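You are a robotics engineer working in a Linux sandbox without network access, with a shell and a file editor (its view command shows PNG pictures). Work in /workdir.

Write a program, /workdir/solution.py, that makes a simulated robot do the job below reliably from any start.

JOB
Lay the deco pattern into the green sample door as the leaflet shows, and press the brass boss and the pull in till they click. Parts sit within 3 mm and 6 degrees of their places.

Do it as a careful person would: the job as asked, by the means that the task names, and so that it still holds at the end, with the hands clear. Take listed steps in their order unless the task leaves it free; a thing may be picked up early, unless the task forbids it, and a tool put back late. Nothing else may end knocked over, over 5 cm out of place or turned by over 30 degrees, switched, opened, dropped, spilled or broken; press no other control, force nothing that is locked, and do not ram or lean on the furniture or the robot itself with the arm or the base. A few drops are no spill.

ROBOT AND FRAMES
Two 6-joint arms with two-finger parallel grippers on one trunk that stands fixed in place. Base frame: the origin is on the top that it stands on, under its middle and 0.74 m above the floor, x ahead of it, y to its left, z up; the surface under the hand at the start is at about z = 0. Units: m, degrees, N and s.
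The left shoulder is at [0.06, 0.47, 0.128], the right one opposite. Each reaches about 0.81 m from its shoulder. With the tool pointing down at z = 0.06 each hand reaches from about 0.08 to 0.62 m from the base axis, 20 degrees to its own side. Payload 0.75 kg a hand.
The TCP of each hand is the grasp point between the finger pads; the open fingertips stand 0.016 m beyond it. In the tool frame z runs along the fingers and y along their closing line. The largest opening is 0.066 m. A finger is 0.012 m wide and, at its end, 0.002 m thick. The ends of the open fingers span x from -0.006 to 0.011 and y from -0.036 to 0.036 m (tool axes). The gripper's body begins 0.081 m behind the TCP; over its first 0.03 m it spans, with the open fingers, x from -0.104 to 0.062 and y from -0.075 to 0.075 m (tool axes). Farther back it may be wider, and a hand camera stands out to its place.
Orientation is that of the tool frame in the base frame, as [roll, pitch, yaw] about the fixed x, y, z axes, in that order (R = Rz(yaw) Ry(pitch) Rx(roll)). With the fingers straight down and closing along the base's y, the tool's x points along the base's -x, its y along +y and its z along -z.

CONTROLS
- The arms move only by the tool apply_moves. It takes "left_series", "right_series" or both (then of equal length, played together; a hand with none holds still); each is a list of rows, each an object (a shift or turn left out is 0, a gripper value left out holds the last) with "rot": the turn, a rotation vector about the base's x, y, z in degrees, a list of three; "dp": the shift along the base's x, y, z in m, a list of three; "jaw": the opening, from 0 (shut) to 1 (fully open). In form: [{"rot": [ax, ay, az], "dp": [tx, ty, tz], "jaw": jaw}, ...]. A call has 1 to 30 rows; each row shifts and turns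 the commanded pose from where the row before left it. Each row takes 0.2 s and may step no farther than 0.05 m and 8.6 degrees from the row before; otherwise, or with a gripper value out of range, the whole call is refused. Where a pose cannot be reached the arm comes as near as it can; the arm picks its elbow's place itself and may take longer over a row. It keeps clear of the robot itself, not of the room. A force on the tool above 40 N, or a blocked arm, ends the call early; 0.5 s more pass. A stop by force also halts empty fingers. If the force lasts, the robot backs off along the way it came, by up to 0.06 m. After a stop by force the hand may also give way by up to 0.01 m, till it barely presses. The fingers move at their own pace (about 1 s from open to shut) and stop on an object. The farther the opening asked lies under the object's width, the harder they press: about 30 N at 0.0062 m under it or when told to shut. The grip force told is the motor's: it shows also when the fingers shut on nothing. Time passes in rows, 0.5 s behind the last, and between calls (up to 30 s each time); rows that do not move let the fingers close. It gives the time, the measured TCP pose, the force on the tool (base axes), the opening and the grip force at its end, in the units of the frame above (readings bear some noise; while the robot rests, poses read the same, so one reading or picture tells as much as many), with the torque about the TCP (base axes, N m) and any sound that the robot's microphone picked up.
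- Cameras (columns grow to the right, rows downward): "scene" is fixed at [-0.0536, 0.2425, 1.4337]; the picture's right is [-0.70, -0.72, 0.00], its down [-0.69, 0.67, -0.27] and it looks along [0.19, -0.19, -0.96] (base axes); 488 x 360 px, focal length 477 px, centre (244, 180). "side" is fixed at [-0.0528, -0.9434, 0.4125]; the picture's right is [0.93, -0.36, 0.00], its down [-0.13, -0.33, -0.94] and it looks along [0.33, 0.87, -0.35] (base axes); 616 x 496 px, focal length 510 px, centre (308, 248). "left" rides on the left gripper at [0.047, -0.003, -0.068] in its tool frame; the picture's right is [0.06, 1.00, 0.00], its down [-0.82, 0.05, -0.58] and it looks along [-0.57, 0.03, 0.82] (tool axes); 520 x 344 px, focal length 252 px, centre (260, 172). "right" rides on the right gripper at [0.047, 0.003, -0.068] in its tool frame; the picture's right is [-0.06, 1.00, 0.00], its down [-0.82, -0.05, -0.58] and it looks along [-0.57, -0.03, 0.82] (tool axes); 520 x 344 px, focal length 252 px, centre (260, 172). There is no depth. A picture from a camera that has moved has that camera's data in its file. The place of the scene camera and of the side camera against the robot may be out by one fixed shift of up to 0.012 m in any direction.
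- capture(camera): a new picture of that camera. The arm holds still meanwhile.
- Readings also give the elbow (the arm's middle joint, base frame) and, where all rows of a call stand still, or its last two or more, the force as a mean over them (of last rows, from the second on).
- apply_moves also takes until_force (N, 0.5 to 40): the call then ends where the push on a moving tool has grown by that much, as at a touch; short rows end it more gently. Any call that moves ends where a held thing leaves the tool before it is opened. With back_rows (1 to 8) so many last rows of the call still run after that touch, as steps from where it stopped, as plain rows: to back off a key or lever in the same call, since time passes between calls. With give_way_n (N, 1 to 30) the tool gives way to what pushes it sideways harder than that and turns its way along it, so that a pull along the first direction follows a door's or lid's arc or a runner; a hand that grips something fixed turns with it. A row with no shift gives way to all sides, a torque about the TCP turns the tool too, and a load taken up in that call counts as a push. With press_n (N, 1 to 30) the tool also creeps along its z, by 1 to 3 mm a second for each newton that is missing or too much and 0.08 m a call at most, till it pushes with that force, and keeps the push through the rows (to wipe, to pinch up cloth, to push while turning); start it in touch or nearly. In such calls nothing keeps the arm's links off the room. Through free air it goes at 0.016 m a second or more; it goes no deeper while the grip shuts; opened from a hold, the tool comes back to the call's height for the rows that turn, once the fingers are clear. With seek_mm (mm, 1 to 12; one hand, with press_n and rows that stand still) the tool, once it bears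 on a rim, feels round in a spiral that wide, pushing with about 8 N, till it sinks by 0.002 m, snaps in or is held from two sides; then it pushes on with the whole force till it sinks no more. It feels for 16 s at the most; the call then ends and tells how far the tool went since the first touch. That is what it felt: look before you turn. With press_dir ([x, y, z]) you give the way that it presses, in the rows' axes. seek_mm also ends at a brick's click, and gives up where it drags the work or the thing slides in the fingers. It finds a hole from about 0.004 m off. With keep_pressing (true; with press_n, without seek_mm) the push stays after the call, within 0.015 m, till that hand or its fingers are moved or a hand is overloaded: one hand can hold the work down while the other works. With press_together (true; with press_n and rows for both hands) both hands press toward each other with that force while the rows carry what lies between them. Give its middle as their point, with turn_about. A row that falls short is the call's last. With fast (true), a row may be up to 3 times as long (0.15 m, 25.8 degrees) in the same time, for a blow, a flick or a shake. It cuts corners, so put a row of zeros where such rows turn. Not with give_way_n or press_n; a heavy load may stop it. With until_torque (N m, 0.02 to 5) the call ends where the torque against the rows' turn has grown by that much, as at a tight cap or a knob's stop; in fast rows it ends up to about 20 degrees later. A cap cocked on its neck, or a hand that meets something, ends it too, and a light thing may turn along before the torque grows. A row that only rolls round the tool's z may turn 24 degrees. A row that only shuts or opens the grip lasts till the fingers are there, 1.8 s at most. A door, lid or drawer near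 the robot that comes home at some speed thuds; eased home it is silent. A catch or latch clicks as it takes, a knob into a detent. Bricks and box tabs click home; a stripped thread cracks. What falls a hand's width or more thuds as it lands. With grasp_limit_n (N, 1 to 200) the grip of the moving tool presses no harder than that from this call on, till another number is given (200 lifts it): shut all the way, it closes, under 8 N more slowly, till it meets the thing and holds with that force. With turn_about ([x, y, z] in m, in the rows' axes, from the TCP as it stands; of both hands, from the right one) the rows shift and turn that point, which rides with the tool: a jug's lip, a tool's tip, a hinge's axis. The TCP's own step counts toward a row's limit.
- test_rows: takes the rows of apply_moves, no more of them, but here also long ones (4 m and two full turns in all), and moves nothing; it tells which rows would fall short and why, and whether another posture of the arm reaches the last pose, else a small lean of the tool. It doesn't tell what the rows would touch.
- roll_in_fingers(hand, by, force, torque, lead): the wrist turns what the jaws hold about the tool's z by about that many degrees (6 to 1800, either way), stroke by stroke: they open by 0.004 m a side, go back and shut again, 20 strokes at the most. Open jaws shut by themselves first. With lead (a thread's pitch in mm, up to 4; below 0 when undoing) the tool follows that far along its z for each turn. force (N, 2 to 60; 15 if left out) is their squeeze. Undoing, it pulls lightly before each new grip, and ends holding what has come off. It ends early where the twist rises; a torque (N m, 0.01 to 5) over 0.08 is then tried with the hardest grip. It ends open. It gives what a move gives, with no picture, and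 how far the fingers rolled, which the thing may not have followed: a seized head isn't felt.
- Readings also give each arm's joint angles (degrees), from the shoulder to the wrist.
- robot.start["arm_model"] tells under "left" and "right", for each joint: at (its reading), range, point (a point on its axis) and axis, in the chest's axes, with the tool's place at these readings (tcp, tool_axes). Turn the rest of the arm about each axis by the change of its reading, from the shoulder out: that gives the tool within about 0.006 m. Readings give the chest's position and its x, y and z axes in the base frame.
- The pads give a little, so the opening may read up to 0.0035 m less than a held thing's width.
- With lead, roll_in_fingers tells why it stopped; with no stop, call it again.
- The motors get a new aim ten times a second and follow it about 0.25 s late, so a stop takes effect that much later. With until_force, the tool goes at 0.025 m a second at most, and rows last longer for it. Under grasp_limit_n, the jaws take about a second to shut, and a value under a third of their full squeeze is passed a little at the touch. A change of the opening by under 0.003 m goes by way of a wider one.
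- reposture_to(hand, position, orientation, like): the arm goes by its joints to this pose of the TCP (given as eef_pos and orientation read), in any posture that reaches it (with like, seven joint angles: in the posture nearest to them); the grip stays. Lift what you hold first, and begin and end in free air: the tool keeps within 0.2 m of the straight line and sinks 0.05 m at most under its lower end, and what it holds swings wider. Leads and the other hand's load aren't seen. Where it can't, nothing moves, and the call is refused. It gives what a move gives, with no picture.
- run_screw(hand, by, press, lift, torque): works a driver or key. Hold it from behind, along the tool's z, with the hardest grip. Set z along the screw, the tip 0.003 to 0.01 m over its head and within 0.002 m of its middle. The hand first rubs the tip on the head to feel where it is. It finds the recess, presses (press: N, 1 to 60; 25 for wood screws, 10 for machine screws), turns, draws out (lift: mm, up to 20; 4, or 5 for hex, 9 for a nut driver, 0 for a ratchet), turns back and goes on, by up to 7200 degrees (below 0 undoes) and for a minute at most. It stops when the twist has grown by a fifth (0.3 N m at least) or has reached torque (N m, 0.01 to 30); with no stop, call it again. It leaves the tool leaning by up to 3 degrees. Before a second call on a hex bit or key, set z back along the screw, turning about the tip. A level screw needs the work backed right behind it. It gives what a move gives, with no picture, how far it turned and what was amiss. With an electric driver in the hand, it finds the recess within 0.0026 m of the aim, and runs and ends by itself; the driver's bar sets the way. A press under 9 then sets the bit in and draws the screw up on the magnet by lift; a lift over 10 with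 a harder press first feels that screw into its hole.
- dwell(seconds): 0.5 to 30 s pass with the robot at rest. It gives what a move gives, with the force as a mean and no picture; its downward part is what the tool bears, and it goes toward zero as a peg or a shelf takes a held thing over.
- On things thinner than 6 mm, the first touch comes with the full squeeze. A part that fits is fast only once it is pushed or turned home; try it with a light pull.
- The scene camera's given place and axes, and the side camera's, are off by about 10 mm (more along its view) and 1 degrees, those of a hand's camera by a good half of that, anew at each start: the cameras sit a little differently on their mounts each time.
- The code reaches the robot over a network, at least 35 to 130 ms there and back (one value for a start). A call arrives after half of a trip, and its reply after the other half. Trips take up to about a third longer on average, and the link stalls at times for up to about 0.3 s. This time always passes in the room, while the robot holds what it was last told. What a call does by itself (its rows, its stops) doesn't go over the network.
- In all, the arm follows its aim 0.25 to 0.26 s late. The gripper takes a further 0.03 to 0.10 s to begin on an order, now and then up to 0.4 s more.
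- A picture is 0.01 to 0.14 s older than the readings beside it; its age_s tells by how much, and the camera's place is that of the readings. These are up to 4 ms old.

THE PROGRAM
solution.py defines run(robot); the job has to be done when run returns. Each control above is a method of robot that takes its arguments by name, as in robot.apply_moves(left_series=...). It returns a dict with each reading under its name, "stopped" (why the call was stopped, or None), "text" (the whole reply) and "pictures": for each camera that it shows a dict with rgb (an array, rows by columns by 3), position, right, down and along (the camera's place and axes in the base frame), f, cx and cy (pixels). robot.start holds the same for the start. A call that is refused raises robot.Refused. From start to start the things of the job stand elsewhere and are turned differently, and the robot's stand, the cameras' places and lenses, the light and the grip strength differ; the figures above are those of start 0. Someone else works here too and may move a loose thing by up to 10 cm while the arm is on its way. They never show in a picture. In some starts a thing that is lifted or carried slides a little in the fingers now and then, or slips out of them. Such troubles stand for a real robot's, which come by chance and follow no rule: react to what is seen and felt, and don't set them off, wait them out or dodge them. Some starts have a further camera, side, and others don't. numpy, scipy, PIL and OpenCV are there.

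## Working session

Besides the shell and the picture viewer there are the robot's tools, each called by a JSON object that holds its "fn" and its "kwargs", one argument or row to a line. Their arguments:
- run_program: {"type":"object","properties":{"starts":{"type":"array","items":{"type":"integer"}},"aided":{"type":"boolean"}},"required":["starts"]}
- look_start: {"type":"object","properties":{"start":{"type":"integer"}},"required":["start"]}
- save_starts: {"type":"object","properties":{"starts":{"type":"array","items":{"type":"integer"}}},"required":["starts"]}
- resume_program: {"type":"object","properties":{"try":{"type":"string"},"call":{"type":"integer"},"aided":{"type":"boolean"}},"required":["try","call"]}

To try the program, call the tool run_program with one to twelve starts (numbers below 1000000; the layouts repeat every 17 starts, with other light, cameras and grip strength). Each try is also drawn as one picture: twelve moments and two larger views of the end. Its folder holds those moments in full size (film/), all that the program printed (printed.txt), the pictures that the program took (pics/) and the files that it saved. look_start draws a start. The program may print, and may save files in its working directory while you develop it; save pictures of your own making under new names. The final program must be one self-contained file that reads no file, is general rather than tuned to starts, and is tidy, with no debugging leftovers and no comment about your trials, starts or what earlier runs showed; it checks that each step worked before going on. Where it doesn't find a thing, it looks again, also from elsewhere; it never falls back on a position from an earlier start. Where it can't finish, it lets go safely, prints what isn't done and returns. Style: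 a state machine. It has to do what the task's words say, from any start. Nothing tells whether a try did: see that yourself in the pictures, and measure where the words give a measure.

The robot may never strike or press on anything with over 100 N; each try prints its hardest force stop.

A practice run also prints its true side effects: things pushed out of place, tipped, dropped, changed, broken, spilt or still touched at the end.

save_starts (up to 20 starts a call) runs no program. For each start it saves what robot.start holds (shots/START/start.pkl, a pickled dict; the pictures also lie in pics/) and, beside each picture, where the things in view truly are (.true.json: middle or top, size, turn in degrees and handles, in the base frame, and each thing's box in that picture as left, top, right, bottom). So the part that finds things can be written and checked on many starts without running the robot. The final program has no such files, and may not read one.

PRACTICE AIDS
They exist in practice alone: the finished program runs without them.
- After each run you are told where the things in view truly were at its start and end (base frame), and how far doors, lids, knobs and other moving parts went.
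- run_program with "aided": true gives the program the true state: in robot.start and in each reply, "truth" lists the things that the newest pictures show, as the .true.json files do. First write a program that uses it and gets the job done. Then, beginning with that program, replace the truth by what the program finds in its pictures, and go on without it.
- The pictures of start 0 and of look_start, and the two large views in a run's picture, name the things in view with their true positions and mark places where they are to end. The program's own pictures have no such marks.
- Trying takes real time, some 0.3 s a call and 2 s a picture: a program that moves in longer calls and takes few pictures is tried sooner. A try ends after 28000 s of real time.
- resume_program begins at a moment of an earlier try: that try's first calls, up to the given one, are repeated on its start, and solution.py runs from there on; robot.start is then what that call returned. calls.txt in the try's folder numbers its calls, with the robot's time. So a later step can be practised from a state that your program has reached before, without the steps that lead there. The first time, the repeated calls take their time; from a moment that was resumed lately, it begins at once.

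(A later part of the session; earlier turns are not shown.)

View /workdir/v/a.png

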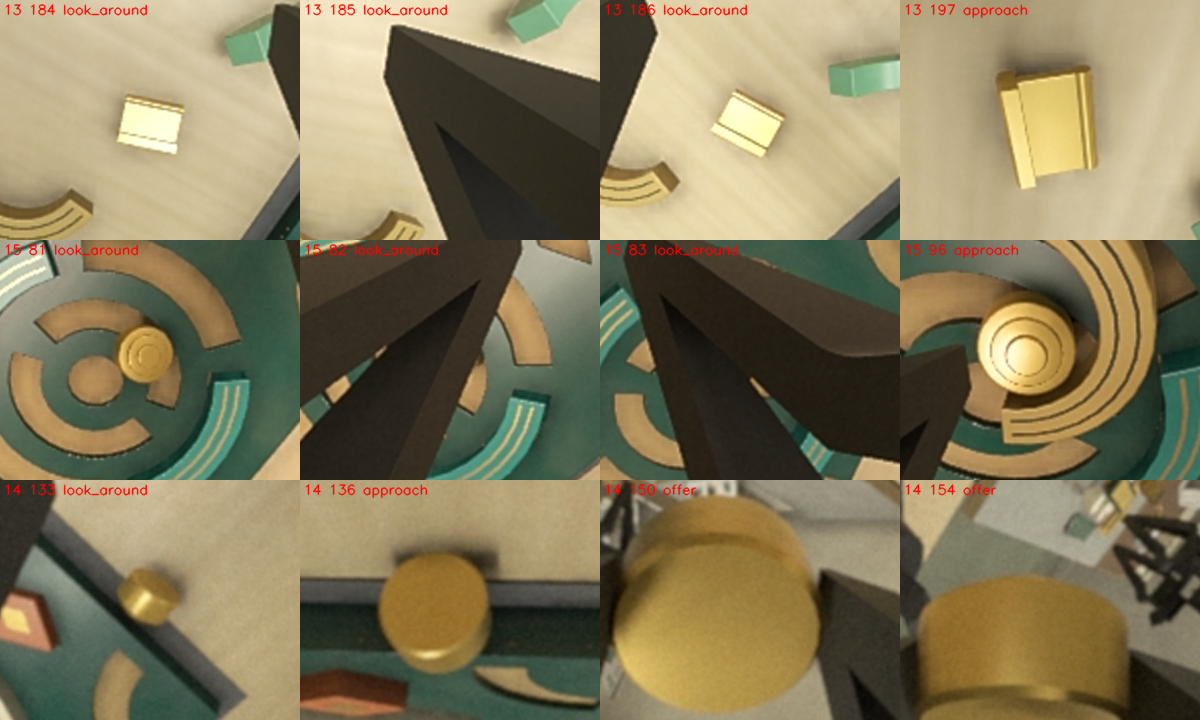

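```bash
cd /workdir && wc -l src/*.py dev/*.py && cat src/10_head.py src/20_shapes.py
```

```text
   110 src/10_head.py
   382 src/20_shapes.py
   225 src/30_vision.py
    79 src/35_search.py
   174 src/36_parts.py
   142 src/40_kin.py
   132 src/50_hand.py
   263 src/55_room.py
   589 src/60_job.py
    42 dev/drops.py
   133 dev/exp1.py
    35 dev/exp2.py
   130 dev/harness.py
    21 dev/log.py
    28 dev/probe_body.py
  2485 total
"""Lay the deco pattern into the sample door and press the boss and the pull home.

The arms' readings are only roughly true, so all fine work goes by the hand cameras:
outline models of the fingers, the door and the parts are fitted to their pictures.
A state machine (class Job) takes the parts in the order of the leaflet.

Units are metres, radians and newtons. A pose is a 4 x 4 matrix. A twist is a rotation
vector followed by a shift.
"""
import re
from collections import Counter, namedtuple
from copy import copy
from functools import partial
from itertools import islice, product

import cv2
import numpy as np
from scipy.ndimage import gaussian_filter1d, maximum_filter1d
from scipy.optimize import linear_sum_assignment
from scipy.spatial.transform import Rotation

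cv2.setNumThreads(1)

MM = 0.001
DEG = np.pi / 180
UP = np.array([0.0, 0.0, 1.0])
DOWN = np.diag([-1.0, 1.0, -1.0])  # the tool's axes with the fingers straight down


# ---------------------------------------------------------------------------- poses

def rot(vector):
    return cv2.Rodrigues(np.array(vector, float))[0]


def rot_z(angle):
    return rot([0, 0, angle])


def rot_vector(matrix):
    return Rotation.from_matrix(matrix).as_rotvec()


def pose(rotation=np.eye(3), position=(0, 0, 0)):
    result = np.eye(4)
    result[:3, :3], result[:3, 3] = rotation, position
    return result


def shift(x=0.0, y=0.0, z=0.0):
    return pose(position=(x, y, z))


def flat_pose(x, y, yaw, z=0.0):
    return pose(rot_z(yaw), (x, y, z))


def turned_by(x=0.0, y=0.0, z=0.0):
    """A turn by degrees about z, then about y, then about x."""
    return pose(rot([x * DEG, 0, 0]) @ rot([0, y * DEG, 0]) @ rot_z(z * DEG))


def inv(frame):
    return pose(frame[:3, :3].T, -frame[:3, :3].T @ frame[:3, 3])


def apply(frame, points):
    return np.asarray(points) @ frame[:3, :3].T + frame[:3, 3]


def from_twist(twist):
    return pose(rot(twist[:3]), twist[3:])


def to_twist(frame):
    return np.r_[rot_vector(frame[:3, :3]), frame[:3, 3]]


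def yaw_of(frame):
    return np.arctan2(frame[1, 0], frame[0, 0])


def tilt_of(frame):
    return np.arccos(min(abs(frame[2, 2]), 1.0))


def levelled(frame, z=0.0):
    return flat_pose(frame[0, 3], frame[1, 3], yaw_of(frame), z)


def wrap(angle):
    return (angle + np.pi) % (2 * np.pi) - np.pi


def norm(vectors):
    return np.linalg.norm(vectors, axis=-1)


def unit(vectors):
    return vectors / np.maximum(norm(vectors), 1e-12)[..., None]


def angle_between(one, other):
    return np.arccos((one * other).sum(-1).clip(-1, 1))


def spread(turn, move):
    """Standard deviations of a twist, from degrees and millimetres (one or three of each)."""
    return np.r_[np.broadcast_to(turn, 3) * DEG, np.broadcast_to(move, 3) * MM]


# --------------------------------------------------------------------------- shapes

def arc_line(radius, half_angle, facets, middle):
    """Corners of a faceted arc, anticlockwise, whose centre lies at (0, -middle)."""
    angles = np.linspace(-half_angle, half_angle, facets + 1)
    return np.c_[-radius * np.sin(angles), radius * np.cos(angles) - middle]


def circle(radius, facets=24):
    angles = np.arange(facets) * 2 * np.pi / facets
    return radius * np.c_[np.cos(angles), np.sin(angles)]


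def rectangle(length, width):
    return np.array([[1, -1], [1, 1], [-1, 1], [-1, -1]]) * [length / 2, width / 2]


def rhombus(length, width):
    return np.array([[1, 0], [0, 1], [-1, 0], [0, -1]]) * [length / 2, width / 2]


def widened(outline, margin):
    along = unit(np.roll(outline, -1, 0) - outline)
    after = np.c_[along[:, 1], -along[:, 0]]
    before = np.roll(after, 1, 0)
    return outline + margin * (before + after) / (1 + (before * after).sum(1))[:, None]


def trace(corners, z, step, closed=True):
    """Points spaced along an anticlockwise outline, and its outward normals there."""
    ends = np.roll(corners, -1, 0) if closed else corners[1:]
    points, normals = [], []
    for start, end in zip(corners, ends):
        count = max(1, round(norm(end - start) / step))
        along = unit(end - start)
        for share in (np.arange(count) + 0.5) / count:
            points.append([*(start + share * (end - start)), z])
            normals.append([along[1], -along[0], 0.0])
    return np.array(points), np.array(normals)


class Marks:
    """Model points on edges and lines that a camera can see.

    Each has its line's direction and a direction across it. `half` is half the width of a
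    thin line (0 for an edge), `wall` the height of the wall behind a face's rim (minus that,
    at the wall's foot), and `falls` tells that the picture gets darker across the edge.
    """

    FIELDS = ("points", "along", "across", "half", "wall", "falls")

    def __init__(self, points, across, along=None, half=0.0, wall=0.0, falls=False):
        self.points, self.across = points, across
        self.along = np.cross(UP, across) if along is None else along
        self.half, self.wall, self.falls = (
            np.broadcast_to(value, len(points)) for value in (half, wall, falls))

    def __len__(self):
        return len(self.points)

    def __getitem__(self, chosen):
        return Marks(**{name: getattr(self, name)[chosen] for name in self.FIELDS})

    def moved(self, frame):
        turn = frame[:3, :3].T
        return Marks(apply(frame, self.points), self.across @ turn, self.along @ turn,
                     self.half, self.wall, self.falls)

    @classmethod
    def joined(cls, several):
        return cls(**{name: np.concatenate([getattr(marks, name) for marks in several])
                      for name in cls.FIELDS})


class Prism:
    """An upright solid with an outline, and a map of the distance from that outline."""

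    CELL = 0.25 * MM

    def __init__(self, outline, low, high, step, bevel=0.0):
        self.outline, self.low, self.high = outline, low, high
        self.corner = outline.min(0) - 40 * MM
        columns, rows = ((np.ptp(outline, axis=0) + 80 * MM) / self.CELL).astype(int)
        solid = np.zeros((rows, columns), np.uint8)
        cells = np.round((outline - self.corner) / self.CELL * 16).astype(np.int32)
        cv2.fillPoly(solid, [cells], 1, shift=4)
        self.distances = self.CELL * (cv2.distanceTransform(1 - solid, cv2.DIST_L2, 5)
                                      - cv2.distanceTransform(solid, cv2.DIST_L2, 5) + 0.5)
        self.faces = []
        for z, out in ((high, 1), (low, -1)):
            rims = ((trace(widened(outline, -bevel), z, step), 1), (trace(outline, z - out * bevel, step), 1),
                    (trace(outline, z - out * bevel, 1.5 * step), -1))
            self.faces.append([out * UP] + [
                Marks(points, normals, np.cross(out * UP, normals), wall=sign * (high - low))
                for (points, normals), sign in rims])
        self.rim = self.faces[0][1]

    def seen_marks(self, eye):
        """The rims that show; beyond a face, the bevel's outer edge instead of its inner one."""
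        def facing(marks, slope=0.0):
            return ((eye - marks.points) * (marks.across + slope)).sum(1) > 0

        marks = []
        for out, rim, shoulder, foot in self.faces:
            if (eye - rim.points[0]) @ out > 0:
                marks += [rim[facing(rim) | ~facing(rim, out)],
                          shoulder[facing(shoulder, out) & ~facing(shoulder)]]
            else:
                marks.append(foot[facing(foot)])
        return Marks.joined(marks)

    def corner_marks(self, eye):
        """The walls' sharp corners, and the lines along which they turn out of sight."""
        along = unit(np.roll(self.outline, -1, 0) - self.outline)
        after = np.c_[along[:, 1], -along[:, 0]]
        before = np.roll(after, 1, 0)
        first, second = (((eye[:2] - self.outline) * side).sum(1) > 0 for side in (before, after))
        shown = (first != second) | first & ((before * after).sum(1) < 0.7)
        heights = np.arange(self.low + 1.5 * MM, self.high - MM, 2 * MM)
        corners, across = (np.repeat(values[shown], len(heights), 0)
                           for values in (self.outline, unit(before + after)))
        return Marks(np.c_[corners, np.tile(heights, shown.sum())], np.insert(across, 2, 0, axis=1),
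                     np.tile(UP, (len(corners), 1)))

    def distance(self, points):
        """How far points lie outside the outline; it levels off beyond 40 mm."""
        cells = np.round((points[..., :2] - self.corner) / self.CELL).astype(int)
        rows, columns = self.distances.shape
        return self.distances[cells[..., 1].clip(0, rows - 1), cells[..., 0].clip(0, columns - 1)]

    def hides(self, points, eye, margin):
        rays = eye - points
        slab = (np.array([self.low + 0.2 * MM, self.high - 0.2 * MM]) - points[:, 2:]) / (rays[:, 2:] + 1e-9)
        enters, leaves = np.sort(slab).T.clip(0, np.minimum(0.12 / norm(rays), 1))
        count = max(7, int(np.max((leaves - enters) * norm(rays), initial=0) / (5 * MM)))
        inside = points + np.linspace(enters, leaves, count)[..., None] * rays
        return (leaves > enters) & (self.distance(inside).min(0) < margin)


class Bar(Prism):
    """A round bar that lies along x."""

    def __init__(self, length, radius, top):
        super().__init__(rectangle(length, 2 * radius), top - 1.7 * radius, top, 2 * MM)
        self.length, self.radius = length, radius

    def seen_marks(self, eye):
        axis = (self.high - self.radius) * UP
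        toward = np.arctan2(eye[2] - axis[2], eye[1])
        marks = []
        for side in (1, -1):
            angles = toward + side * np.array([88, 50, 15]) * DEG
            out = np.c_[0 * angles, np.cos(angles), np.sin(angles)]
            flank = np.outer(np.linspace(-0.46, 0.46, 20), [self.length, 0, 0])
            marks.append(Marks(axis + self.radius * out[0] + flank, np.tile(out[0], (20, 1)),
                               np.tile([1.0, 0, 0], (20, 1))))
            for end in (0.5, -0.5):
                marks.append(Marks(axis + self.radius * out + [end * self.length, 0, 0],
                                   np.tile([np.sign(end), 0, 0], (3, 1)), np.cross([1, 0, 0], out)))
        return Marks.joined(marks)


PART_HEIGHT = 17 * MM
INLAY_HEIGHT = 17.25 * MM
GRIP_HEIGHT = 9.5 * MM  # of the fingertips above a part's underside
LEANS = np.array([0, 10, -10, 20, -20, 28, -28, 35, -35]) * DEG
SWAYS = np.array([0, 8, -8, 15, -15]) * DEG

# Corners of a finger's outline in the tool frame, with y counted from its gripping face:
# up the camera's side, both corners of the tip, up the far side.
FINGER = np.array([[12.93, 14.23, -14], [7.14, 0.12, 16], [-2.88, -0.12, 15.08],
                   [-13.71, 2.92, -14.92]]) * MM
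TIP = np.array([2.1, 0.0, 16.0]) * MM  # midway between the fingertips
WIDEST = 66 * MM


class Grips:
    """Ways to hold a part, as poses of the tool in the part's frame.

    A place is the pose of the fingertips (z out of the part, y across it), the part's thickness
    there and a cost. In a hold the tool may lean about the closing line. To fetch the part it may
    also sway sideways: the shutting fingers set the part straight.
    """

    def __init__(self, places):
        ways = list(product(places, LEANS))
        self.fetches = np.array([[
            frame @ pose(rot([sway, 0, 0]) @ rot([0, lean, 0]) @ DOWN, 4 * MM * abs(lean) * UP) @ shift(*-TIP)
            for sway in SWAYS] for (frame, _, _), lean in ways])
        self.holds = self.fetches[:, 0]
        self.widths = np.array([width for (_, width, _), _ in ways])
        self.costs = np.array([cost + lean ** 2 * (4 if lean > 0 else 7) for (_, _, cost), lean in ways])


class Kind:
    """One sort of part. Its frame lies in its underside, with x along its length.

    `tints` bounds how much redder and yellower than the table it looks. `places` tells where it
    may be taken when it lies face up, and `tumbles` how else it can come to lie. `turns` tells in
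    how many ways it fits its pocket, and is 0 for a round part.
    """

    def __init__(self, name, tints, prisms, places, tumbles, lines=(), turns=1, clicks=False):
        self.name, self.tints, self.prisms, self.lines = name, tints, prisms, lines
        self.turns, self.clicks = turns, clicks
        self.outline = prisms[0].outline
        self.slides = [np.eye(4)]  # small motions that hardly change how it looks
        self.height = prisms[-1].high
        self.corners = np.vstack([np.insert(prism.outline, 2, z, axis=1)
                                  for prism in prisms for z in (prism.low, prism.high)])
        self.radius = norm(self.corners[:, :2]).max()
        self.symmetries = np.array([flat_pose(0, 0, 2 * np.pi * way / (turns or 12))
                                    for way in range(turns or 12)])
        self.flip = shift(z=prisms[0].high) @ turned_by(y=180)
        self.rests = []  # the ways it can lie, each centred on a level surface
        for turn in (np.eye(4), *tumbles):
            low, high = apply(turn, self.corners).min(0), apply(turn, self.corners).max(0)
            self.rests.append(shift(*-(low + high)[:2] / 2, -low[2]) @ turn)
        self.grips = Grips(places)
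        self.odd_grips = Grips(list(self.odd_places(places)))

    def odd_places(self, places):
        """Where to take it when it isn't face up: from its underside, or by its two faces."""
        for frame, width, cost in places:
            yield self.flip @ frame, width, cost
            for side, way in product((90, -90), (0, 180)):
                yield (levelled(frame, self.height / 2) @ turned_by(x=side, z=way) @ shift(z=-MM),
                       self.height, cost)

    def distance(self, points):
        return self.prisms[0].distance(points)

    def gap(self, points):
        """Roughly how far points lie outside the solid."""
        return np.maximum(self.distance(points), abs(points[..., 2] - self.height / 2) - self.height / 2)

    def middle_at(self, frame):
        return apply(frame, self.corners.mean(0))

    def hides(self, points, eye, margin):
        return np.any([prism.hides(points, eye, margin) for prism in self.prisms], axis=0)

    def seen_marks(self, eye, on_edge=False):
        marks = list(self.lines) if unit(eye - self.height * UP)[2] > 0.2 else []
        for prism in self.prisms:
            own = prism.seen_marks(eye)
            if on_edge and not isinstance(prism, Bar):
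                own = Marks.joined([own, prism.corner_marks(eye)])
            hidden = [other.hides(own.points, eye, -0.6 * MM) for other in self.prisms
                      if other is not prism or not isinstance(prism, Bar)]
            marks.append(own[~np.any(hidden, axis=0)])
        return Marks.joined(marks)

    def marks_at(self, frame, eye):
        """The marks, in its own frame, that it shows when it lies at a pose."""
        return self.seen_marks(apply(inv(frame), eye), tilt_of(frame) > 60 * DEG)


class Pull(Kind):
    def odd_places(self, places):
        """By its ends when it lies on its side, and by its blade when it stands on end."""
        for side, way in product((90, -90), (90, -90)):
            yield shift(z=8 * MM) @ turned_by(x=side, z=way), 34.4 * MM, 0
            yield shift(z=14 * MM) @ turned_by(y=side, z=way + 90) @ shift(z=10 * MM), 5 * MM, 0


def inlay_marks(line):
    """A thin line on a part's top, and its two square ends."""
    marks = [Marks(*trace(line, INLAY_HEIGHT, 2.5 * MM, False), half=0.75 * MM)]
    for end, before in ((line[0], line[1]), (line[-1], line[-2])):
        out = np.r_[unit(end - before), 0.0]
        row = np.outer(np.linspace(-0.3, 0.3, 5) * MM, np.cross(UP, out))
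        marks.append(Marks(np.r_[end, INLAY_HEIGHT] + row, np.tile(out, (5, 1))))
    return marks


def arc_kind(name, tints, inner, outer, half_angle, facets, inlay_facets, grip_angles):
    """An arc is taken off its middle, so that the camera sees the nearer end."""
    middle = (inner + outer) / 2
    outline = np.vstack([arc_line(outer, half_angle, facets, middle),
                         arc_line(inner, half_angle, facets, middle)[::-1]])
    lines = []
    for radius in (middle - 3.5 * MM, middle + 3.6 * MM):
        lines += inlay_marks(arc_line(radius, half_angle - 3 * MM / radius, inlay_facets, middle))
    places = [(shift(y=-middle) @ turned_by(z=side * angle) @ shift(0, middle, GRIP_HEIGHT)
               @ turned_by(z=180 * (side < 0)), outer - inner, 2.0 * rank)
              for rank, angle in enumerate(grip_angles) for side in (1, -1)]
    kind = Kind(name, tints, [Prism(outline, 0, PART_HEIGHT, 2.5 * MM, 0.9 * MM)], places,
                [turned_by(y=180), turned_by(x=90), turned_by(x=-90)], lines)
    kind.bend = middle
    kind.slides = [shift(y=-middle) @ flat_pose(0, 0, slide * MM / middle) @ shift(y=middle)
                   for slide in (0, 1.5, -1.5, 3, -3, 4.5, -4.5)]
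    return kind


RING = arc_kind("gold half ring", [(-0.03, 0.14), (0.08, 1)],
                35 * MM, 53 * MM, 77 * DEG, 14, 13, (16.5, 38.5))
TEAL = arc_kind("long teal arc", [(-2, -0.105), (-1, 0.05)],
                72 * MM, 94 * MM, 38.5 * DEG, 7, 7, (11, 22))
CREAM = arc_kind("long cream arc", [(-0.105, 0.01), (-1, 0.02)],
                 72 * MM, 94 * MM, 38.5 * DEG, 7, 7, (11, 22))
GREEN = arc_kind("short green arc", [(-2, -0.06), (-1, 0.2)],
                 40 * MM, 60 * MM, 44 * DEG, 8, 7, (5.5, 27.5))
DIAMOND = Kind("orange diamond", [(0.04, 1), (-0.15, 0.35)],
               [Prism(rhombus(54.4 * MM, 32.2 * MM), 0, PART_HEIGHT, 2 * MM)],
               [(flat_pose(0, 0, yaw * DEG, GRIP_HEIGHT), 27.7 * MM, 0)
                for yaw in (30.6, -30.6, 149.4, -149.4)],
               [turned_by(y=180), turned_by(x=90, z=30.6), turned_by(x=-90, z=30.6)],
               [Marks(*trace(rhombus(23.6 * MM, 14.1 * MM), INLAY_HEIGHT, 1.5 * MM))], turns=2)
BOSS = Kind("round brass boss", [(-0.03, 0.2), (0.12, 1)],
            [Prism(circle(16.5 * MM, 48), 0, 15.6 * MM, 2 * MM, 0.5 * MM),
             Prism(circle(11.7 * MM, 36), 15.6 * MM, 18.7 * MM, 2 * MM),
             Prism(circle(6.75 * MM, 20), 18.7 * MM, 21.6 * MM, 2 * MM)],
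            [(flat_pose(0, 0, yaw * DEG, GRIP_HEIGHT), 33 * MM, 0) for yaw in range(0, 360, 30)],
            [turned_by(y=180), turned_by(x=149), turned_by(x=90)], turns=0, clicks=True)
PULL = Pull("brass tab pull", [(-0.03, 0.3), (0.12, 1)],
            [Prism(rectangle(34.4 * MM, 14.2 * MM), 0.5 * MM, 4.9 * MM, 1.5 * MM),
             Prism(rectangle(34.4 * MM, 3.8 * MM), 4.9 * MM, 22.7 * MM, 2 * MM),
             Bar(34.4 * MM, 3 * MM, 27.8 * MM)],
            [(flat_pose(0, 0, yaw, 13 * MM), 5 * MM, 0) for yaw in (0, np.pi)],
            [turned_by(x=102), turned_by(y=90)], turns=2, clicks=True)
KINDS = (RING, TEAL, CREAM, GREEN, DIAMOND, BOSS, PULL)

DOOR_OUTLINE = rectangle(250 * MM, 340 * MM)
DOOR_TOP = 21 * MM
POCKET_FLOOR = 16.8 * MM
CLEARANCE = 0.7 * MM


class Pocket:
    """A part's place in the door's frame: x away from the robot, origin on the table."""

    def __init__(self, kind, where, x, y, yaw):
        self.kind, self.name = kind, f"{kind.name} ({where})"
        self.seat = flat_pose(x, y, yaw, POCKET_FLOOR)
        points, normals = trace(widened(kind.outline, CLEARANCE), 0.0, 3 * MM)
        self.floor = Marks(points, normals, falls=True).moved(self.seat)

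    def seen_marks(self, eye):
        """The outline of the pale floor: its own edge, or the rim where that hides it."""
        floor = self.floor
        behind_rim = ((eye - floor.points) * floor.across).sum(1) > 0
        points = floor.points + np.outer(behind_rim, UP * (DOOR_TOP - POCKET_FLOOR))
        return Marks(points, floor.across, falls=True)


def arc_pocket(kind, where, direction, x=0.0, y=0.0):
    angle = direction * DEG
    return Pocket(kind, where, x + kind.bend * np.cos(angle), y + kind.bend * np.sin(angle),
                  angle - np.pi / 2)


# The pattern, step by step as the leaflet numbers it.
STEPS = (
    [Pocket(BOSS, "middle", 0, 0, 0)],
    [arc_pocket(RING, "left", 90), arc_pocket(RING, "right", -90)],
    [arc_pocket(TEAL, "far", 0), arc_pocket(TEAL, "near", 180)],
    [arc_pocket(CREAM, "left", 90), arc_pocket(CREAM, "right", -90)],
    [arc_pocket(GREEN, "far left", -135, 113 * MM, 158 * MM),
     arc_pocket(GREEN, "far right", 135, 113 * MM, -158 * MM),
     arc_pocket(GREEN, "near left", -45, -113 * MM, 158 * MM),
     arc_pocket(GREEN, "near right", 45, -113 * MM, -158 * MM)],
    [Pocket(DIAMOND, "left", 0, 135 * MM, 0), Pocket(DIAMOND, "right", 0, -135 * MM, 0)],
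    [Pocket(PULL, "far edge", 113.4 * MM, -52 * MM, np.pi / 2)],
)
POCKETS = [pocket for step in STEPS for pocket in step]
DOOR_SLAB = Prism(DOOR_OUTLINE, 2 * MM, DOOR_TOP, 6 * MM)
LEAFLET_WIDTH, LEAFLET_HEIGHT, LEAFLET_LEAN = 0.42, 0.27, 27 * DEG


def finger_marks(opening):
    marks = []
    for side, (first, count) in product((1, -1), ((0, 24), (1, 10), (2, 24))):
        corners = (FINGER + [0, opening / 2, 0]) * [1, side, 1]
        start, end = corners[first], corners[first + 1]
        points = start + np.linspace(0.08, 0.92, count)[:, None] * (end - start)
        across = np.tile([-0.3 * (first == 0), side, 0.0], (count, 1))
        across = across if first else np.tile([-1.0, 0.0, -0.3], (count, 1))
        marks.append(Marks(points, across, np.tile(unit(end - start), (count, 1)), falls=True))
    return Marks.joined(marks)
```

```bash
cd /workdir && cat src/30_vision.py
```

```text
# --------------------------------------------------------------------------- vision

def camera_pose(picture):
    axes = np.array([picture["right"], picture["down"], picture["along"]], float).T
    left, _, right = np.linalg.svd(axes)
    return pose(left @ right, picture["position"])


class View:
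    """A picture, the best known pose of its camera, and the pixels that show no fingers."""

    def __init__(self, picture, frame):
        self.image = np.asarray(picture["rgb"], np.float32)
        self.frame = frame
        self.focal = picture["f"]
        self.centre = np.array([picture["cx"], picture["cy"]]) - 0.5
        self.clear = np.zeros(self.image.shape[:2], np.uint8)
        self.clear[2:-2, 2:-2] = 1

    @property
    def eye(self):
        return self.frame[:3, 3]

    def project(self, points):
        seen = (points - self.eye) @ self.frame[:3, :3]
        return seen[..., :2] / np.maximum(seen[..., 2:], 1e-3) * self.focal + self.centre

    def colours(self, pixels):
        return cv2.remap(self.image, pixels.astype(np.float32), None, cv2.INTER_LINEAR,
                         borderMode=cv2.BORDER_REPLICATE)

    def shows(self, pixels):
        rows, columns = self.clear.shape
        cells = np.round(pixels).astype(int)
        return self.clear[cells[..., 1].clip(0, rows - 1), cells[..., 0].clip(0, columns - 1)] > 0

    def mask_fingers(self, tool, opening):
        covered = np.zeros_like(self.clear)
        for side in (1, -1):
            corners = self.project(apply(tool, (FINGER + [0, opening / 2, 0]) * [1, side, 1]))
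            near, far = (corners[tip] + 900 * unit(corners[up] - corners[tip])
                         for up, tip in ((0, 1), (3, 2)))
            outline = np.array([near, corners[1], corners[2], far, (near + far) - corners[1]])
            cv2.fillPoly(covered, [np.round(outline).astype(np.int32)], 1)
        self.clear[cv2.dilate(covered, np.ones((7, 7), np.uint8)) > 0] = 0

    def without(self, kind, frame):
        """The same view, with a part masked out."""
        covered = np.zeros_like(self.clear)
        for prism in kind.prisms:
            for z in np.linspace(prism.low, prism.high, 12):
                corners = self.project(apply(frame, np.insert(prism.outline, 2, z, axis=1)))
                cv2.fillPoly(covered, [np.round(corners).astype(np.int32)], 1)
        view = copy(self)
        view.clear = self.clear * (cv2.dilate(covered, np.ones((9, 9), np.uint8)) == 0)
        return view


class Probe:
    """How edge-like the picture is along the normals of projected marks."""

    STEP = 0.5  # pixels between samples

    def __init__(self, view, marks, reach):
        pixels = view.project(marks.points)
        along = unit(view.project(marks.points + 0.1 * MM * marks.along) - pixels)
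        across = (view.project(marks.points + 0.1 * MM * marks.across) - pixels) / (0.1 * MM)
        normals = np.c_[along[:, 1], -along[:, 0]]
        scale = (across * normals).sum(1)
        self.view, self.marks, self.pixels = view, marks, pixels
        self.normals = normals * np.sign(scale)[:, None]
        self.offsets = np.arange(-reach - 5, reach + 5 + self.STEP / 2, self.STEP)
        rays = pixels[:, None] + self.offsets[:, None] * self.normals[:, None]
        colours = view.colours(rays)
        slopes = gaussian_filter1d(colours, 1.4, axis=1, order=1) / self.STEP
        sharp = slopes - gaussian_filter1d(slopes, 7.0, axis=1)
        contrast = norm(sharp) / np.sqrt(3)
        contrast[marks.falls] = np.maximum(-slopes[marks.falls, :, 0], 0)
        lines = marks.half > 0
        if lines.any():
            half = np.maximum(marks.half[lines] * abs(scale[lines]), 1.0) / self.STEP
            index = np.arange(len(self.offsets)) + np.zeros((len(half), 1), int)
            sides = [np.take_along_axis(
                slopes[lines], (index + sign * np.round(half).astype(int)[:, None]).clip(
                    0, len(self.offsets) - 1)[..., None], 1) for sign in (-1, 1)]
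            contrast[lines] = np.sqrt(np.maximum(-(sides[0] * sides[1]).mean(2), 0))
        self.contrast = contrast * view.shows(rays)
        level = gaussian_filter1d(colours.mean(2), 6.0, axis=1)
        faint = np.where(marks.falls, 2.5, 1.0)[:, None] * (1.0 + 0.014 * level)
        crests = self.contrast >= maximum_filter1d(self.contrast, 5, axis=1)
        self.strength = crests * self.contrast ** 2 / (self.contrast ** 2 + faint ** 2)
        foot = view.project(marks.points - marks.wall[:, None] * np.cross(marks.across, marks.along)) - pixels
        facing = ((view.eye - marks.points) * marks.across).sum(1) > 0
        wall = abs((foot * self.normals).sum(1)) * facing
        self.noise = np.where((wall > 0.3) & (wall < 3), 0.6 + 0.5 * wall, 0.5)
        self.noise = np.where(lines, 0.35, self.noise) * np.where(marks.wall < 0, 1.5, 1.0)

    def jacobian(self, pivot):
        """Pixels that each mark moves along its normal, for a twist in the pivot's frame."""
        axes = pivot[:3, :3]
        arms = self.marks.points - pivot[:3, 3]
        motions = [np.cross(axis, arms) for axis in axes.T] + list(axes.T)
        return np.stack([((self.view.project(self.marks.points + 1e-5 * motion) - self.pixels)
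                          * self.normals).sum(1) / 1e-5 for motion in motions], axis=1)

    def softened(self, blur):
        """For each offset, the strength of the best edge nearby, fading over `blur` pixels."""
        result = self.strength.copy()
        for steps in range(1, min(int(2.5 * blur / self.STEP), len(self.offsets) - 1) + 1):
            faded = self.strength * np.exp(-0.5 * (steps * self.STEP / blur) ** 2)
            np.maximum(result[:, steps:], faded[:, :-steps], out=result[:, steps:])
            np.maximum(result[:, :-steps], faded[:, steps:], out=result[:, :-steps])
        return result

    def support(self, offsets, table):
        index = ((offsets - self.offsets[0]) / self.STEP + 0.5).astype(np.int32)
        return table[np.arange(len(table)), index.clip(0, len(self.offsets) - 1)]

    def nearest(self, blur):
        """For each mark, the offset and the strength of the best edge nearby."""
        rows = np.arange(len(self.strength))
        faded = self.strength * np.exp(-0.5 * (self.offsets / blur) ** 2)
        best = faded[:, 1:-1].argmax(1) + 1
        before, peak, after = (self.contrast[rows, best + k] for k in (-1, 0, 1))
        fine = 0.5 * (before - after) / np.minimum(before - 2 * peak + after, -1e-6)
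        return self.offsets[best] + self.STEP * fine.clip(-0.5, 0.5), faded[rows, best]


# quality: the share of the marks in view that lie on edges; sigma: what doubt remains.
Fit = namedtuple("Fit", "frame quality count information sigma")


def fit_model(view, model, guess, sigma, pivot=None):
    """Fit the pose of a model (its marks) to a picture.

    `sigma` is the doubt in the guess, as a twist in the frame `pivot`. A swarm of trial poses
    finds the right edges within that doubt, and least squares settle on them.
    """
    pivot = guess if pivot is None else pivot
    hung = inv(pivot) @ guess

    def probe_at(twist, reach):
        marks = model.moved(pivot @ from_twist(twist) @ hung)
        marks = marks[view.shows(view.project(marks.points))]
        if len(marks) < 12:
            return None, None
        return Probe(view, marks, reach), pose(pivot[:3, :3], (pivot @ from_twist(twist))[:3, 3])

    lost = Fit(guess, 0.0, 0, np.zeros((6, 6)), sigma)
    random = np.random.default_rng(0)
    twist = np.zeros(6)
    for scatter in (1.0, 0.3):
        probe, centre = probe_at(twist, 3)
        if probe is None:
            return lost
        jacobian = probe.jacobian(centre)
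        swing = np.median(norm(jacobian * sigma)) * scatter
        probe, _ = probe_at(twist, int(min(3.5 * swing + 3, 60)))
        some = slice(None, None, 1 + len(jacobian) // 250)
        swarm = random.normal(size=(2000, 6)) * sigma * scatter
        blur = max(swing / 3, 1.0)
        while True:
            support = probe.support((swarm @ jacobian[some].T).astype(np.float32),
                                    probe.softened(blur)[some]).mean(1)
            support -= 0.004 * (((twist + swarm) / sigma) ** 2).sum(1)
            best = swarm[np.argsort(-support)[:40]]
            if blur < 0.9:
                break
            blur *= 0.65
            shape = np.linalg.cholesky(np.linalg.inv(
                jacobian.T @ jacobian / len(jacobian) / (0.7 * blur) ** 2
                + np.diag(4 / (sigma * scatter) ** 2)))
            swarm = np.vstack([best, np.repeat(best, 20, 0) + random.normal(size=(800, 6)) @ shape.T])
        twist = twist + best[0]
    for blur in (2.0, 1.5, 1.0, 1.0):
        probe, centre = probe_at(twist, 2)
        if probe is None:
            return lost
        jacobian = probe.jacobian(centre)
        offsets, strength = probe.nearest(blur)
        step = np.zeros(6)
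        for _ in range(4):
            misses = (offsets - jacobian @ step) / probe.noise
            weights = strength / probe.noise ** 2 / (1 + (misses / blur) ** 2) / 4
            information = jacobian.T @ (weights[:, None] * jacobian)
            posterior = np.linalg.inv(information + np.diag(sigma ** -2.0))
            step = posterior @ (jacobian.T @ (weights * offsets) - twist / sigma ** 2)
        twist = twist + step
    return Fit(pivot @ from_twist(twist) @ hung, float(strength.mean()), len(strength),
               information, np.sqrt(np.diag(posterior)))


def fit_part(view, kind, guess, sigma, pivot=None):
    return fit_model(view, kind.marks_at(guess, view.eye), guess, sigma, pivot)


def fit_closely(view, kind, guess, sigma, pivot=None):
    """Fit a part, and then again from starts near by: an arc fits nearly as well when slid along."""
    rough = fit_part(view, kind, guess, sigma, pivot)
    fits = [fit_part(view, kind, rough.frame @ slide, spread([0.4, 0.7, 0.5], [0.6, 0.6, 1]), pivot)
            for slide in kind.slides]
    return fits[np.argmax([fit.quality - 0.002 * rank for rank, fit in enumerate(fits)])]


def evidence(fit):
    """For choosing between models: each mark that is borne out counts for one, the others against."""
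    return (fit.quality - 0.42) * fit.count


def door_marks(eye, seated):
    """The door's marks, given the parts in it as {pocket: pose in the door's frame}."""
    rim = DOOR_SLAB.rim
    marks = [rim[((eye - rim.points) * rim.across).sum(1) < 0]]
    marks += [pocket.seen_marks(eye) for pocket in POCKETS if pocket not in seated]
    for pocket, frame in seated.items():
        own = pocket.kind.seen_marks(apply(inv(frame), eye))
        marks.append(own[own.points[:, 2] > 5 * MM].moved(frame))
    owners = np.repeat([None] * (len(marks) - len(seated)) + list(seated), [len(m) for m in marks])
    marks = Marks.joined(marks)
    hidden = np.zeros(len(marks), bool)
    for pocket, frame in seated.items():
        hidden |= (owners != pocket) & pocket.kind.hides(
            apply(inv(frame), marks.points), apply(inv(frame), eye), 1.5 * MM)
    return marks[~hidden]
```

```bash
cd /workdir && cat src/35_search.py src/36_parts.py
```

```text
class TopView:
    """A view laid flat onto a level plane: rows run along y and columns along x."""

    def __init__(self, view, z, low, high, cell):
        self.cell = cell
        xs, ys = np.meshgrid(np.arange(low[0], high[0], cell), np.arange(low[1], high[1], cell))
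        self.points = np.dstack([xs, ys, np.full_like(xs, z)])
        pixels = view.project(self.points)
        self.valid = view.shows(pixels) & ((self.points - view.eye) @ view.frame[:3, 2] > 0.02)
        pixel_size = view.eye[2] / view.focal
        image = cv2.GaussianBlur(view.image, (0, 0), max(0.4 * cell / pixel_size, 0.3))
        self.image = cv2.remap(image, pixels.astype(np.float32), None, cv2.INTER_LINEAR,
                               borderMode=cv2.BORDER_REPLICATE)

    def keep(self, wanted):
        """Cut it down to the wanted cells."""
        self.valid &= wanted
        left, top, width, height = cv2.boundingRect(self.valid.astype(np.uint8))
        box = np.s_[top:top + height, left:left + width]
        self.points, self.valid, self.image = self.points[box], self.valid[box], self.image[box]

    def patch(self, radius, yaw=0.0):
        """The points of a square template, in the frame of a thing turned by yaw."""
        count = int(radius / self.cell) + 1
        xs, ys = np.meshgrid(*[np.arange(-count, count + 1) * self.cell] * 2)
        return np.dstack([xs, ys, 0 * xs]) @ rot_z(yaw)

    def edges(self):
        """The direction of the edges as the cosine and sine of twice their angle."""
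        slopes = [cv2.Sobel(np.log(self.image + 8), cv2.CV_32F, *order) / 8
                  for order in ((1, 0), (0, 1))]
        xx, yy, xy = ((slopes[a] * slopes[b]).mean(2) for a, b in ((0, 0), (1, 1), (0, 1)))
        return np.dstack([xx - yy, 2 * xy]) * (self.valid / (xx + yy + 0.025 ** 2))[..., None]

    def edge_template(self, points, along, radius):
        """What edges() gives for lines through these points, none beyond this radius."""
        count = int(radius / self.cell) + 2
        kernel = np.zeros((2 * count + 1, 2 * count + 1, 2), np.float32)
        columns, rows = np.round(points[:, :2].T / self.cell).astype(int).clip(-count, count) + count
        angles, lengths = 2 * np.arctan2(along[:, 1], along[:, 0]), norm(along[:, :2])
        np.add.at(kernel, (rows, columns), -np.c_[np.cos(angles), np.sin(angles)] * lengths[:, None])
        return kernel / lengths.sum()

    def sweep(self, features, template, yaws, least, apart=30 * MM):
        """Scores and level poses at which template(yaw) matches the features, the best first."""
        best = np.full(features.shape[:2], -np.inf, np.float32)
        best_yaw = np.zeros(best.shape)
        layers = cv2.split(features.astype(np.float32))
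        for yaw in yaws:
            kernels = cv2.split(template(yaw).astype(np.float32))
            score = sum(cv2.filter2D(layer, -1, kernel, borderType=cv2.BORDER_CONSTANT)
                        for layer, kernel in zip(layers, kernels))
            best_yaw[score > best] = yaw
            best = np.maximum(best, score)
        around = np.ones([int(apart / self.cell) | 1] * 2, np.uint8)
        summits = (best > least) & (best >= cv2.dilate(best, around))
        order = np.argsort(-best[summits])
        return [(score, flat_pose(x, y, yaw)) for score, (x, y, _), yaw
                in zip(*(values[summits][order] for values in (best, self.points, best_yaw)))]


def guess_door(view, low, high, yaws):
    """A rough pose of the door, from where the picture is green; None if it isn't in view."""
    top = TopView(view, DOOR_TOP, low, high, 4 * MM)
    red, green = top.image[..., 0], top.image[..., 1]
    greenness = np.clip(12 * ((green - red) / (green + red + 10) - 0.03), -1, 1) * top.valid

    def template(yaw):
        points = top.patch(0.25, yaw)
        outside = DOOR_SLAB.distance(points)
        kernel = 1.0 * (outside < 0) - 1.0 * ((outside > 0) & (outside < 25 * MM))
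        for pocket in POCKETS:
            kernel[pocket.kind.distance(apply(inv(pocket.seat), points)) < CLEARANCE] = -2
        return kernel / abs(kernel).sum()

    places = top.sweep(greenness, template, yaws, 0.02)
    return places[0][1] if places else None


def log_tints(colours):
    """Redness and yellowness, which shade doesn't change."""
    return -np.diff(np.log(colours + 8), axis=-1)


def colour_suits(view, kind, frame, table=None):
    """Whether what lies there has the part's colour, against the table's (else the surround's)."""
    xs, ys = np.meshgrid(*[np.linspace(-1, 1, 61) * (kind.radius + 30 * MM)] * 2)
    points = np.c_[xs.ravel(), ys.ravel(), np.full(xs.size, PART_HEIGHT if table is None else 9 * MM)]
    outside = kind.distance(points)
    pixels = view.project(apply(frame, points))
    colours, shown = view.colours(pixels[None])[0], view.shows(pixels)
    inner, outer = colours[shown & (outside < -2 * MM)], colours[shown & (abs(outside - 25 * MM) < 10 * MM)]
    if not len(inner) or not len(outer):
        return False
    table = outer if table is None else table
    tint = np.median(log_tints(inner), 0) - np.median(log_tints(table), 0)
    bright = np.percentile(inner.max(1), 70) > 0.5 * np.median(table.max(1))
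    return bright and all(low < value < high for value, (low, high) in zip(tint, kind.tints))


def outline_guesses(top, edges, kind):
    """Poses at which the picture's edges run like the part's outline."""
    def template(yaw):
        rim = kind.prisms[0].rim.moved(flat_pose(0, 0, yaw))
        return top.edge_template(rim.points, rim.along, kind.radius)

    yaws = np.arange(0, 2 * np.pi / kind.turns, 9 * DEG) if kind.turns else [0.0]
    return [frame for _, frame in top.sweep(edges, template, yaws, 0.47)[:8]]


def brass_guesses(top):
    """Poses to try for the pull, which is too tall to have one outline: on yellow patches."""
    yellow = log_tints(top.image)[..., 1]
    patches = np.clip((yellow - np.median(yellow[top.valid])) / 0.25, 0, 1) * top.valid
    radius = norm(top.patch(36 * MM))
    core, around = radius < 12 * MM, (radius > 26 * MM) & (radius < 36 * MM)
    places = top.sweep(patches, lambda _: core / core.sum() - 2 * around / around.sum(), [0], 0.45)
    return [place @ flat_pose(0, 0, yaw) for _, place in places[:4] for yaw in np.arange(9) * 20 * DEG]


# merit: how much a sighting counts, by how well, how large and how whole the part was seen.
Part = namedtuple("Part", "kind frame merit", defaults=[5.0])


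def sighting(view, kind, fit):
    """The part that a fit shows, or None if the fit is poor."""
    whole = min(fit.count / len(kind.marks_at(fit.frame, view.eye)), 1)
    if fit.quality < 0.5 or whole < 0.7:
        return None
    size = min(7 * kind.radius / norm(view.eye - fit.frame[:3, 3]), 2)
    frame = levelled(fit.frame) if lies_ready(fit.frame) else fit.frame
    return Part(kind, frame, (fit.quality - 0.48) * whole ** 3 * size)


def lies_ready(frame):
    """Whether a part lies face up and flat on the table."""
    return frame[2, 2] > np.cos(5 * DEG) and frame[2, 3] < 9 * MM


def overlap(one, other):
    """Whether two parts claim the same place."""
    if norm(one.frame[:3, 3] - other.frame[:3, 3]) > one.kind.radius + other.kind.radius:
        return False
    large, small = sorted((one, other), key=lambda part: (tilt_of(part.frame) > 1, -part.kind.radius))
    points = apply(inv(large.frame) @ small.frame, small.kind.prisms[0].rim.points)
    return (large.kind.gap(points) < 5 * MM).mean() > 0.25


def apart(parts):
    """Those of the parts that overlap none before them."""
    kept = []
    for part in parts:
        if not any(overlap(part, other) for other in kept):
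            kept.append(part)
    return kept


def table_below(view, room, cell):
    reach = view.eye[2] + 0.1
    top = TopView(view, PART_HEIGHT, view.eye[:2] - reach, view.eye[:2] + reach, cell)
    top.keep(room.is_open_table(top.points) & (norm(top.points[..., :2] - view.eye[:2]) < reach))
    return top


def find_parts(view, room):
    """The parts that lie face up on the table below a camera."""
    top = table_below(view, room, 2.5 * MM)
    if not top.valid.any():
        return []
    edges, guesses, found, sure = top.edges(), {}, [], []
    for kind in KINDS:
        shape = TEAL if kind is CREAM else kind
        if shape not in guesses:
            guesses[shape] = brass_guesses(top) if kind is PULL else outline_guesses(top, edges, shape)
        for guess in guesses[shape]:
            taken = any(overlap(Part(kind, guess), part) for part in sure)
            if taken or not colour_suits(view, kind, guess):
                continue
            fit = fit_part(view, kind, guess, spread([0.3, 0.3, 6], [3, 3, 2]))
            part = sighting(view, kind, fit)
            found += [part] if part else []
            sure += [part] if part and fit.quality > 0.68 else []
    return apart(sorted(found, key=lambda part: -part.merit))


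def resting_guesses(view, kind, spot):
    """Scored poses near a spot at which the picture's edges run like the part's, however it lies."""
    level, reach = spot[2] + 12 * MM, kind.radius + 45 * MM
    top = TopView(view, level, spot[:2] - reach, spot[:2] + reach, 2.5 * MM)
    edges = top.edges()

    def laid_flat(points):
        return view.eye + (points - view.eye) * (level - view.eye[2]) / (points[:, 2:] - view.eye[2])

    def template(rest, yaw):
        frame = shift(*spot) @ flat_pose(0, 0, yaw) @ rest
        marks = kind.marks_at(frame, view.eye).moved(frame)
        points = laid_flat(marks.points)
        return top.edge_template(points - spot, laid_flat(marks.points + MM * marks.along) - points, reach)

    return [(score, shift(z=spot[2]) @ frame @ rest) for rest in kind.rests
            for score, frame in top.sweep(edges, partial(template, rest), np.arange(36) * 10 * DEG, 0.35)
            if norm(frame[:2, 3] - spot[:2]) < 60 * MM]


def find_fallen(view, room, kind):
    """The parts of one kind below a camera that lie in any way, on the table or on the door."""
    top = table_below(view, room, 10 * MM)
    if not top.valid.any():
        return []
    table = top.image[top.valid]
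    guesses = []
    for x, y, z in product(*[np.arange(-5, 6) * 70 * MM] * 2, (0, DOOR_TOP)):
        spot = np.r_[view.eye[:2] + (x, y), z]
        off_door = DOOR_SLAB.distance(apply(inv(room.door), spot))
        possible = off_door < 35 * MM if z else off_door > -35 * MM
        if possible and np.hypot(x, y) < view.eye[2] and view.shows(view.project(spot)):
            guesses += resting_guesses(view, kind, spot)

    def is_free(frame):
        taken = any(overlap(Part(kind, frame), part) for part in room.inlaid() if part.kind is kind)
        return not taken and room.gap(apply(frame, kind.corners)).min() > -12 * MM

    frames = (frame for _, frame in sorted(guesses, key=lambda guess: -guess[0]))
    fits = [fit_part(view, kind, frame, spread([8, 8, 5], [3, 3, 6]), shift(*kind.middle_at(frame)))
            for frame in islice((frame for frame in frames
                                 if is_free(frame) and colour_suits(view, kind, frame, table)), 40)]
    parts = [sighting(view, kind, fit) for fit in sorted(fits, key=evidence, reverse=True)]
    return apart([part for part in parts if part and is_free(part.frame)])


def find_leaflet(views, door):
    """The middle of the leaflet's foot edge: where something pale begins beyond the door."""
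    low, high = door[:2, 3] + [0.14, -0.55], door[:2, 3] + [0.6, 0.55]
    paleness, seen = 0, 0
    for view in views:
        whole = TopView(view, 0, view.eye[:2] - 0.3, view.eye[:2] + 0.3, 10 * MM)
        table = np.percentile(log_tints(whole.image).sum(2)[whole.valid], 70)
        top = TopView(view, 0, low, high, 4 * MM)
        paleness += np.clip((table - log_tints(top.image).sum(2)) / 0.06 - 1.5, -1, 1) * top.valid
        seen += top.valid

    def template(yaw):
        x, y, _ = top.patch(0.27, yaw).transpose(2, 0, 1)
        board = (x > 0) & (x < 0.04) & (abs(y) < LEAFLET_WIDTH / 2)
        around = (x > -0.03) & (x < 0.04) & (abs(y) < LEAFLET_WIDTH / 2 + 0.04) & ~board
        return (board / board.sum() - around / around.sum()) / 2

    places = top.sweep(paleness / np.maximum(seen, 1), template, np.arange(-20, 21, 2) * DEG, 0.3)
    return places[0][1] if places else None
```

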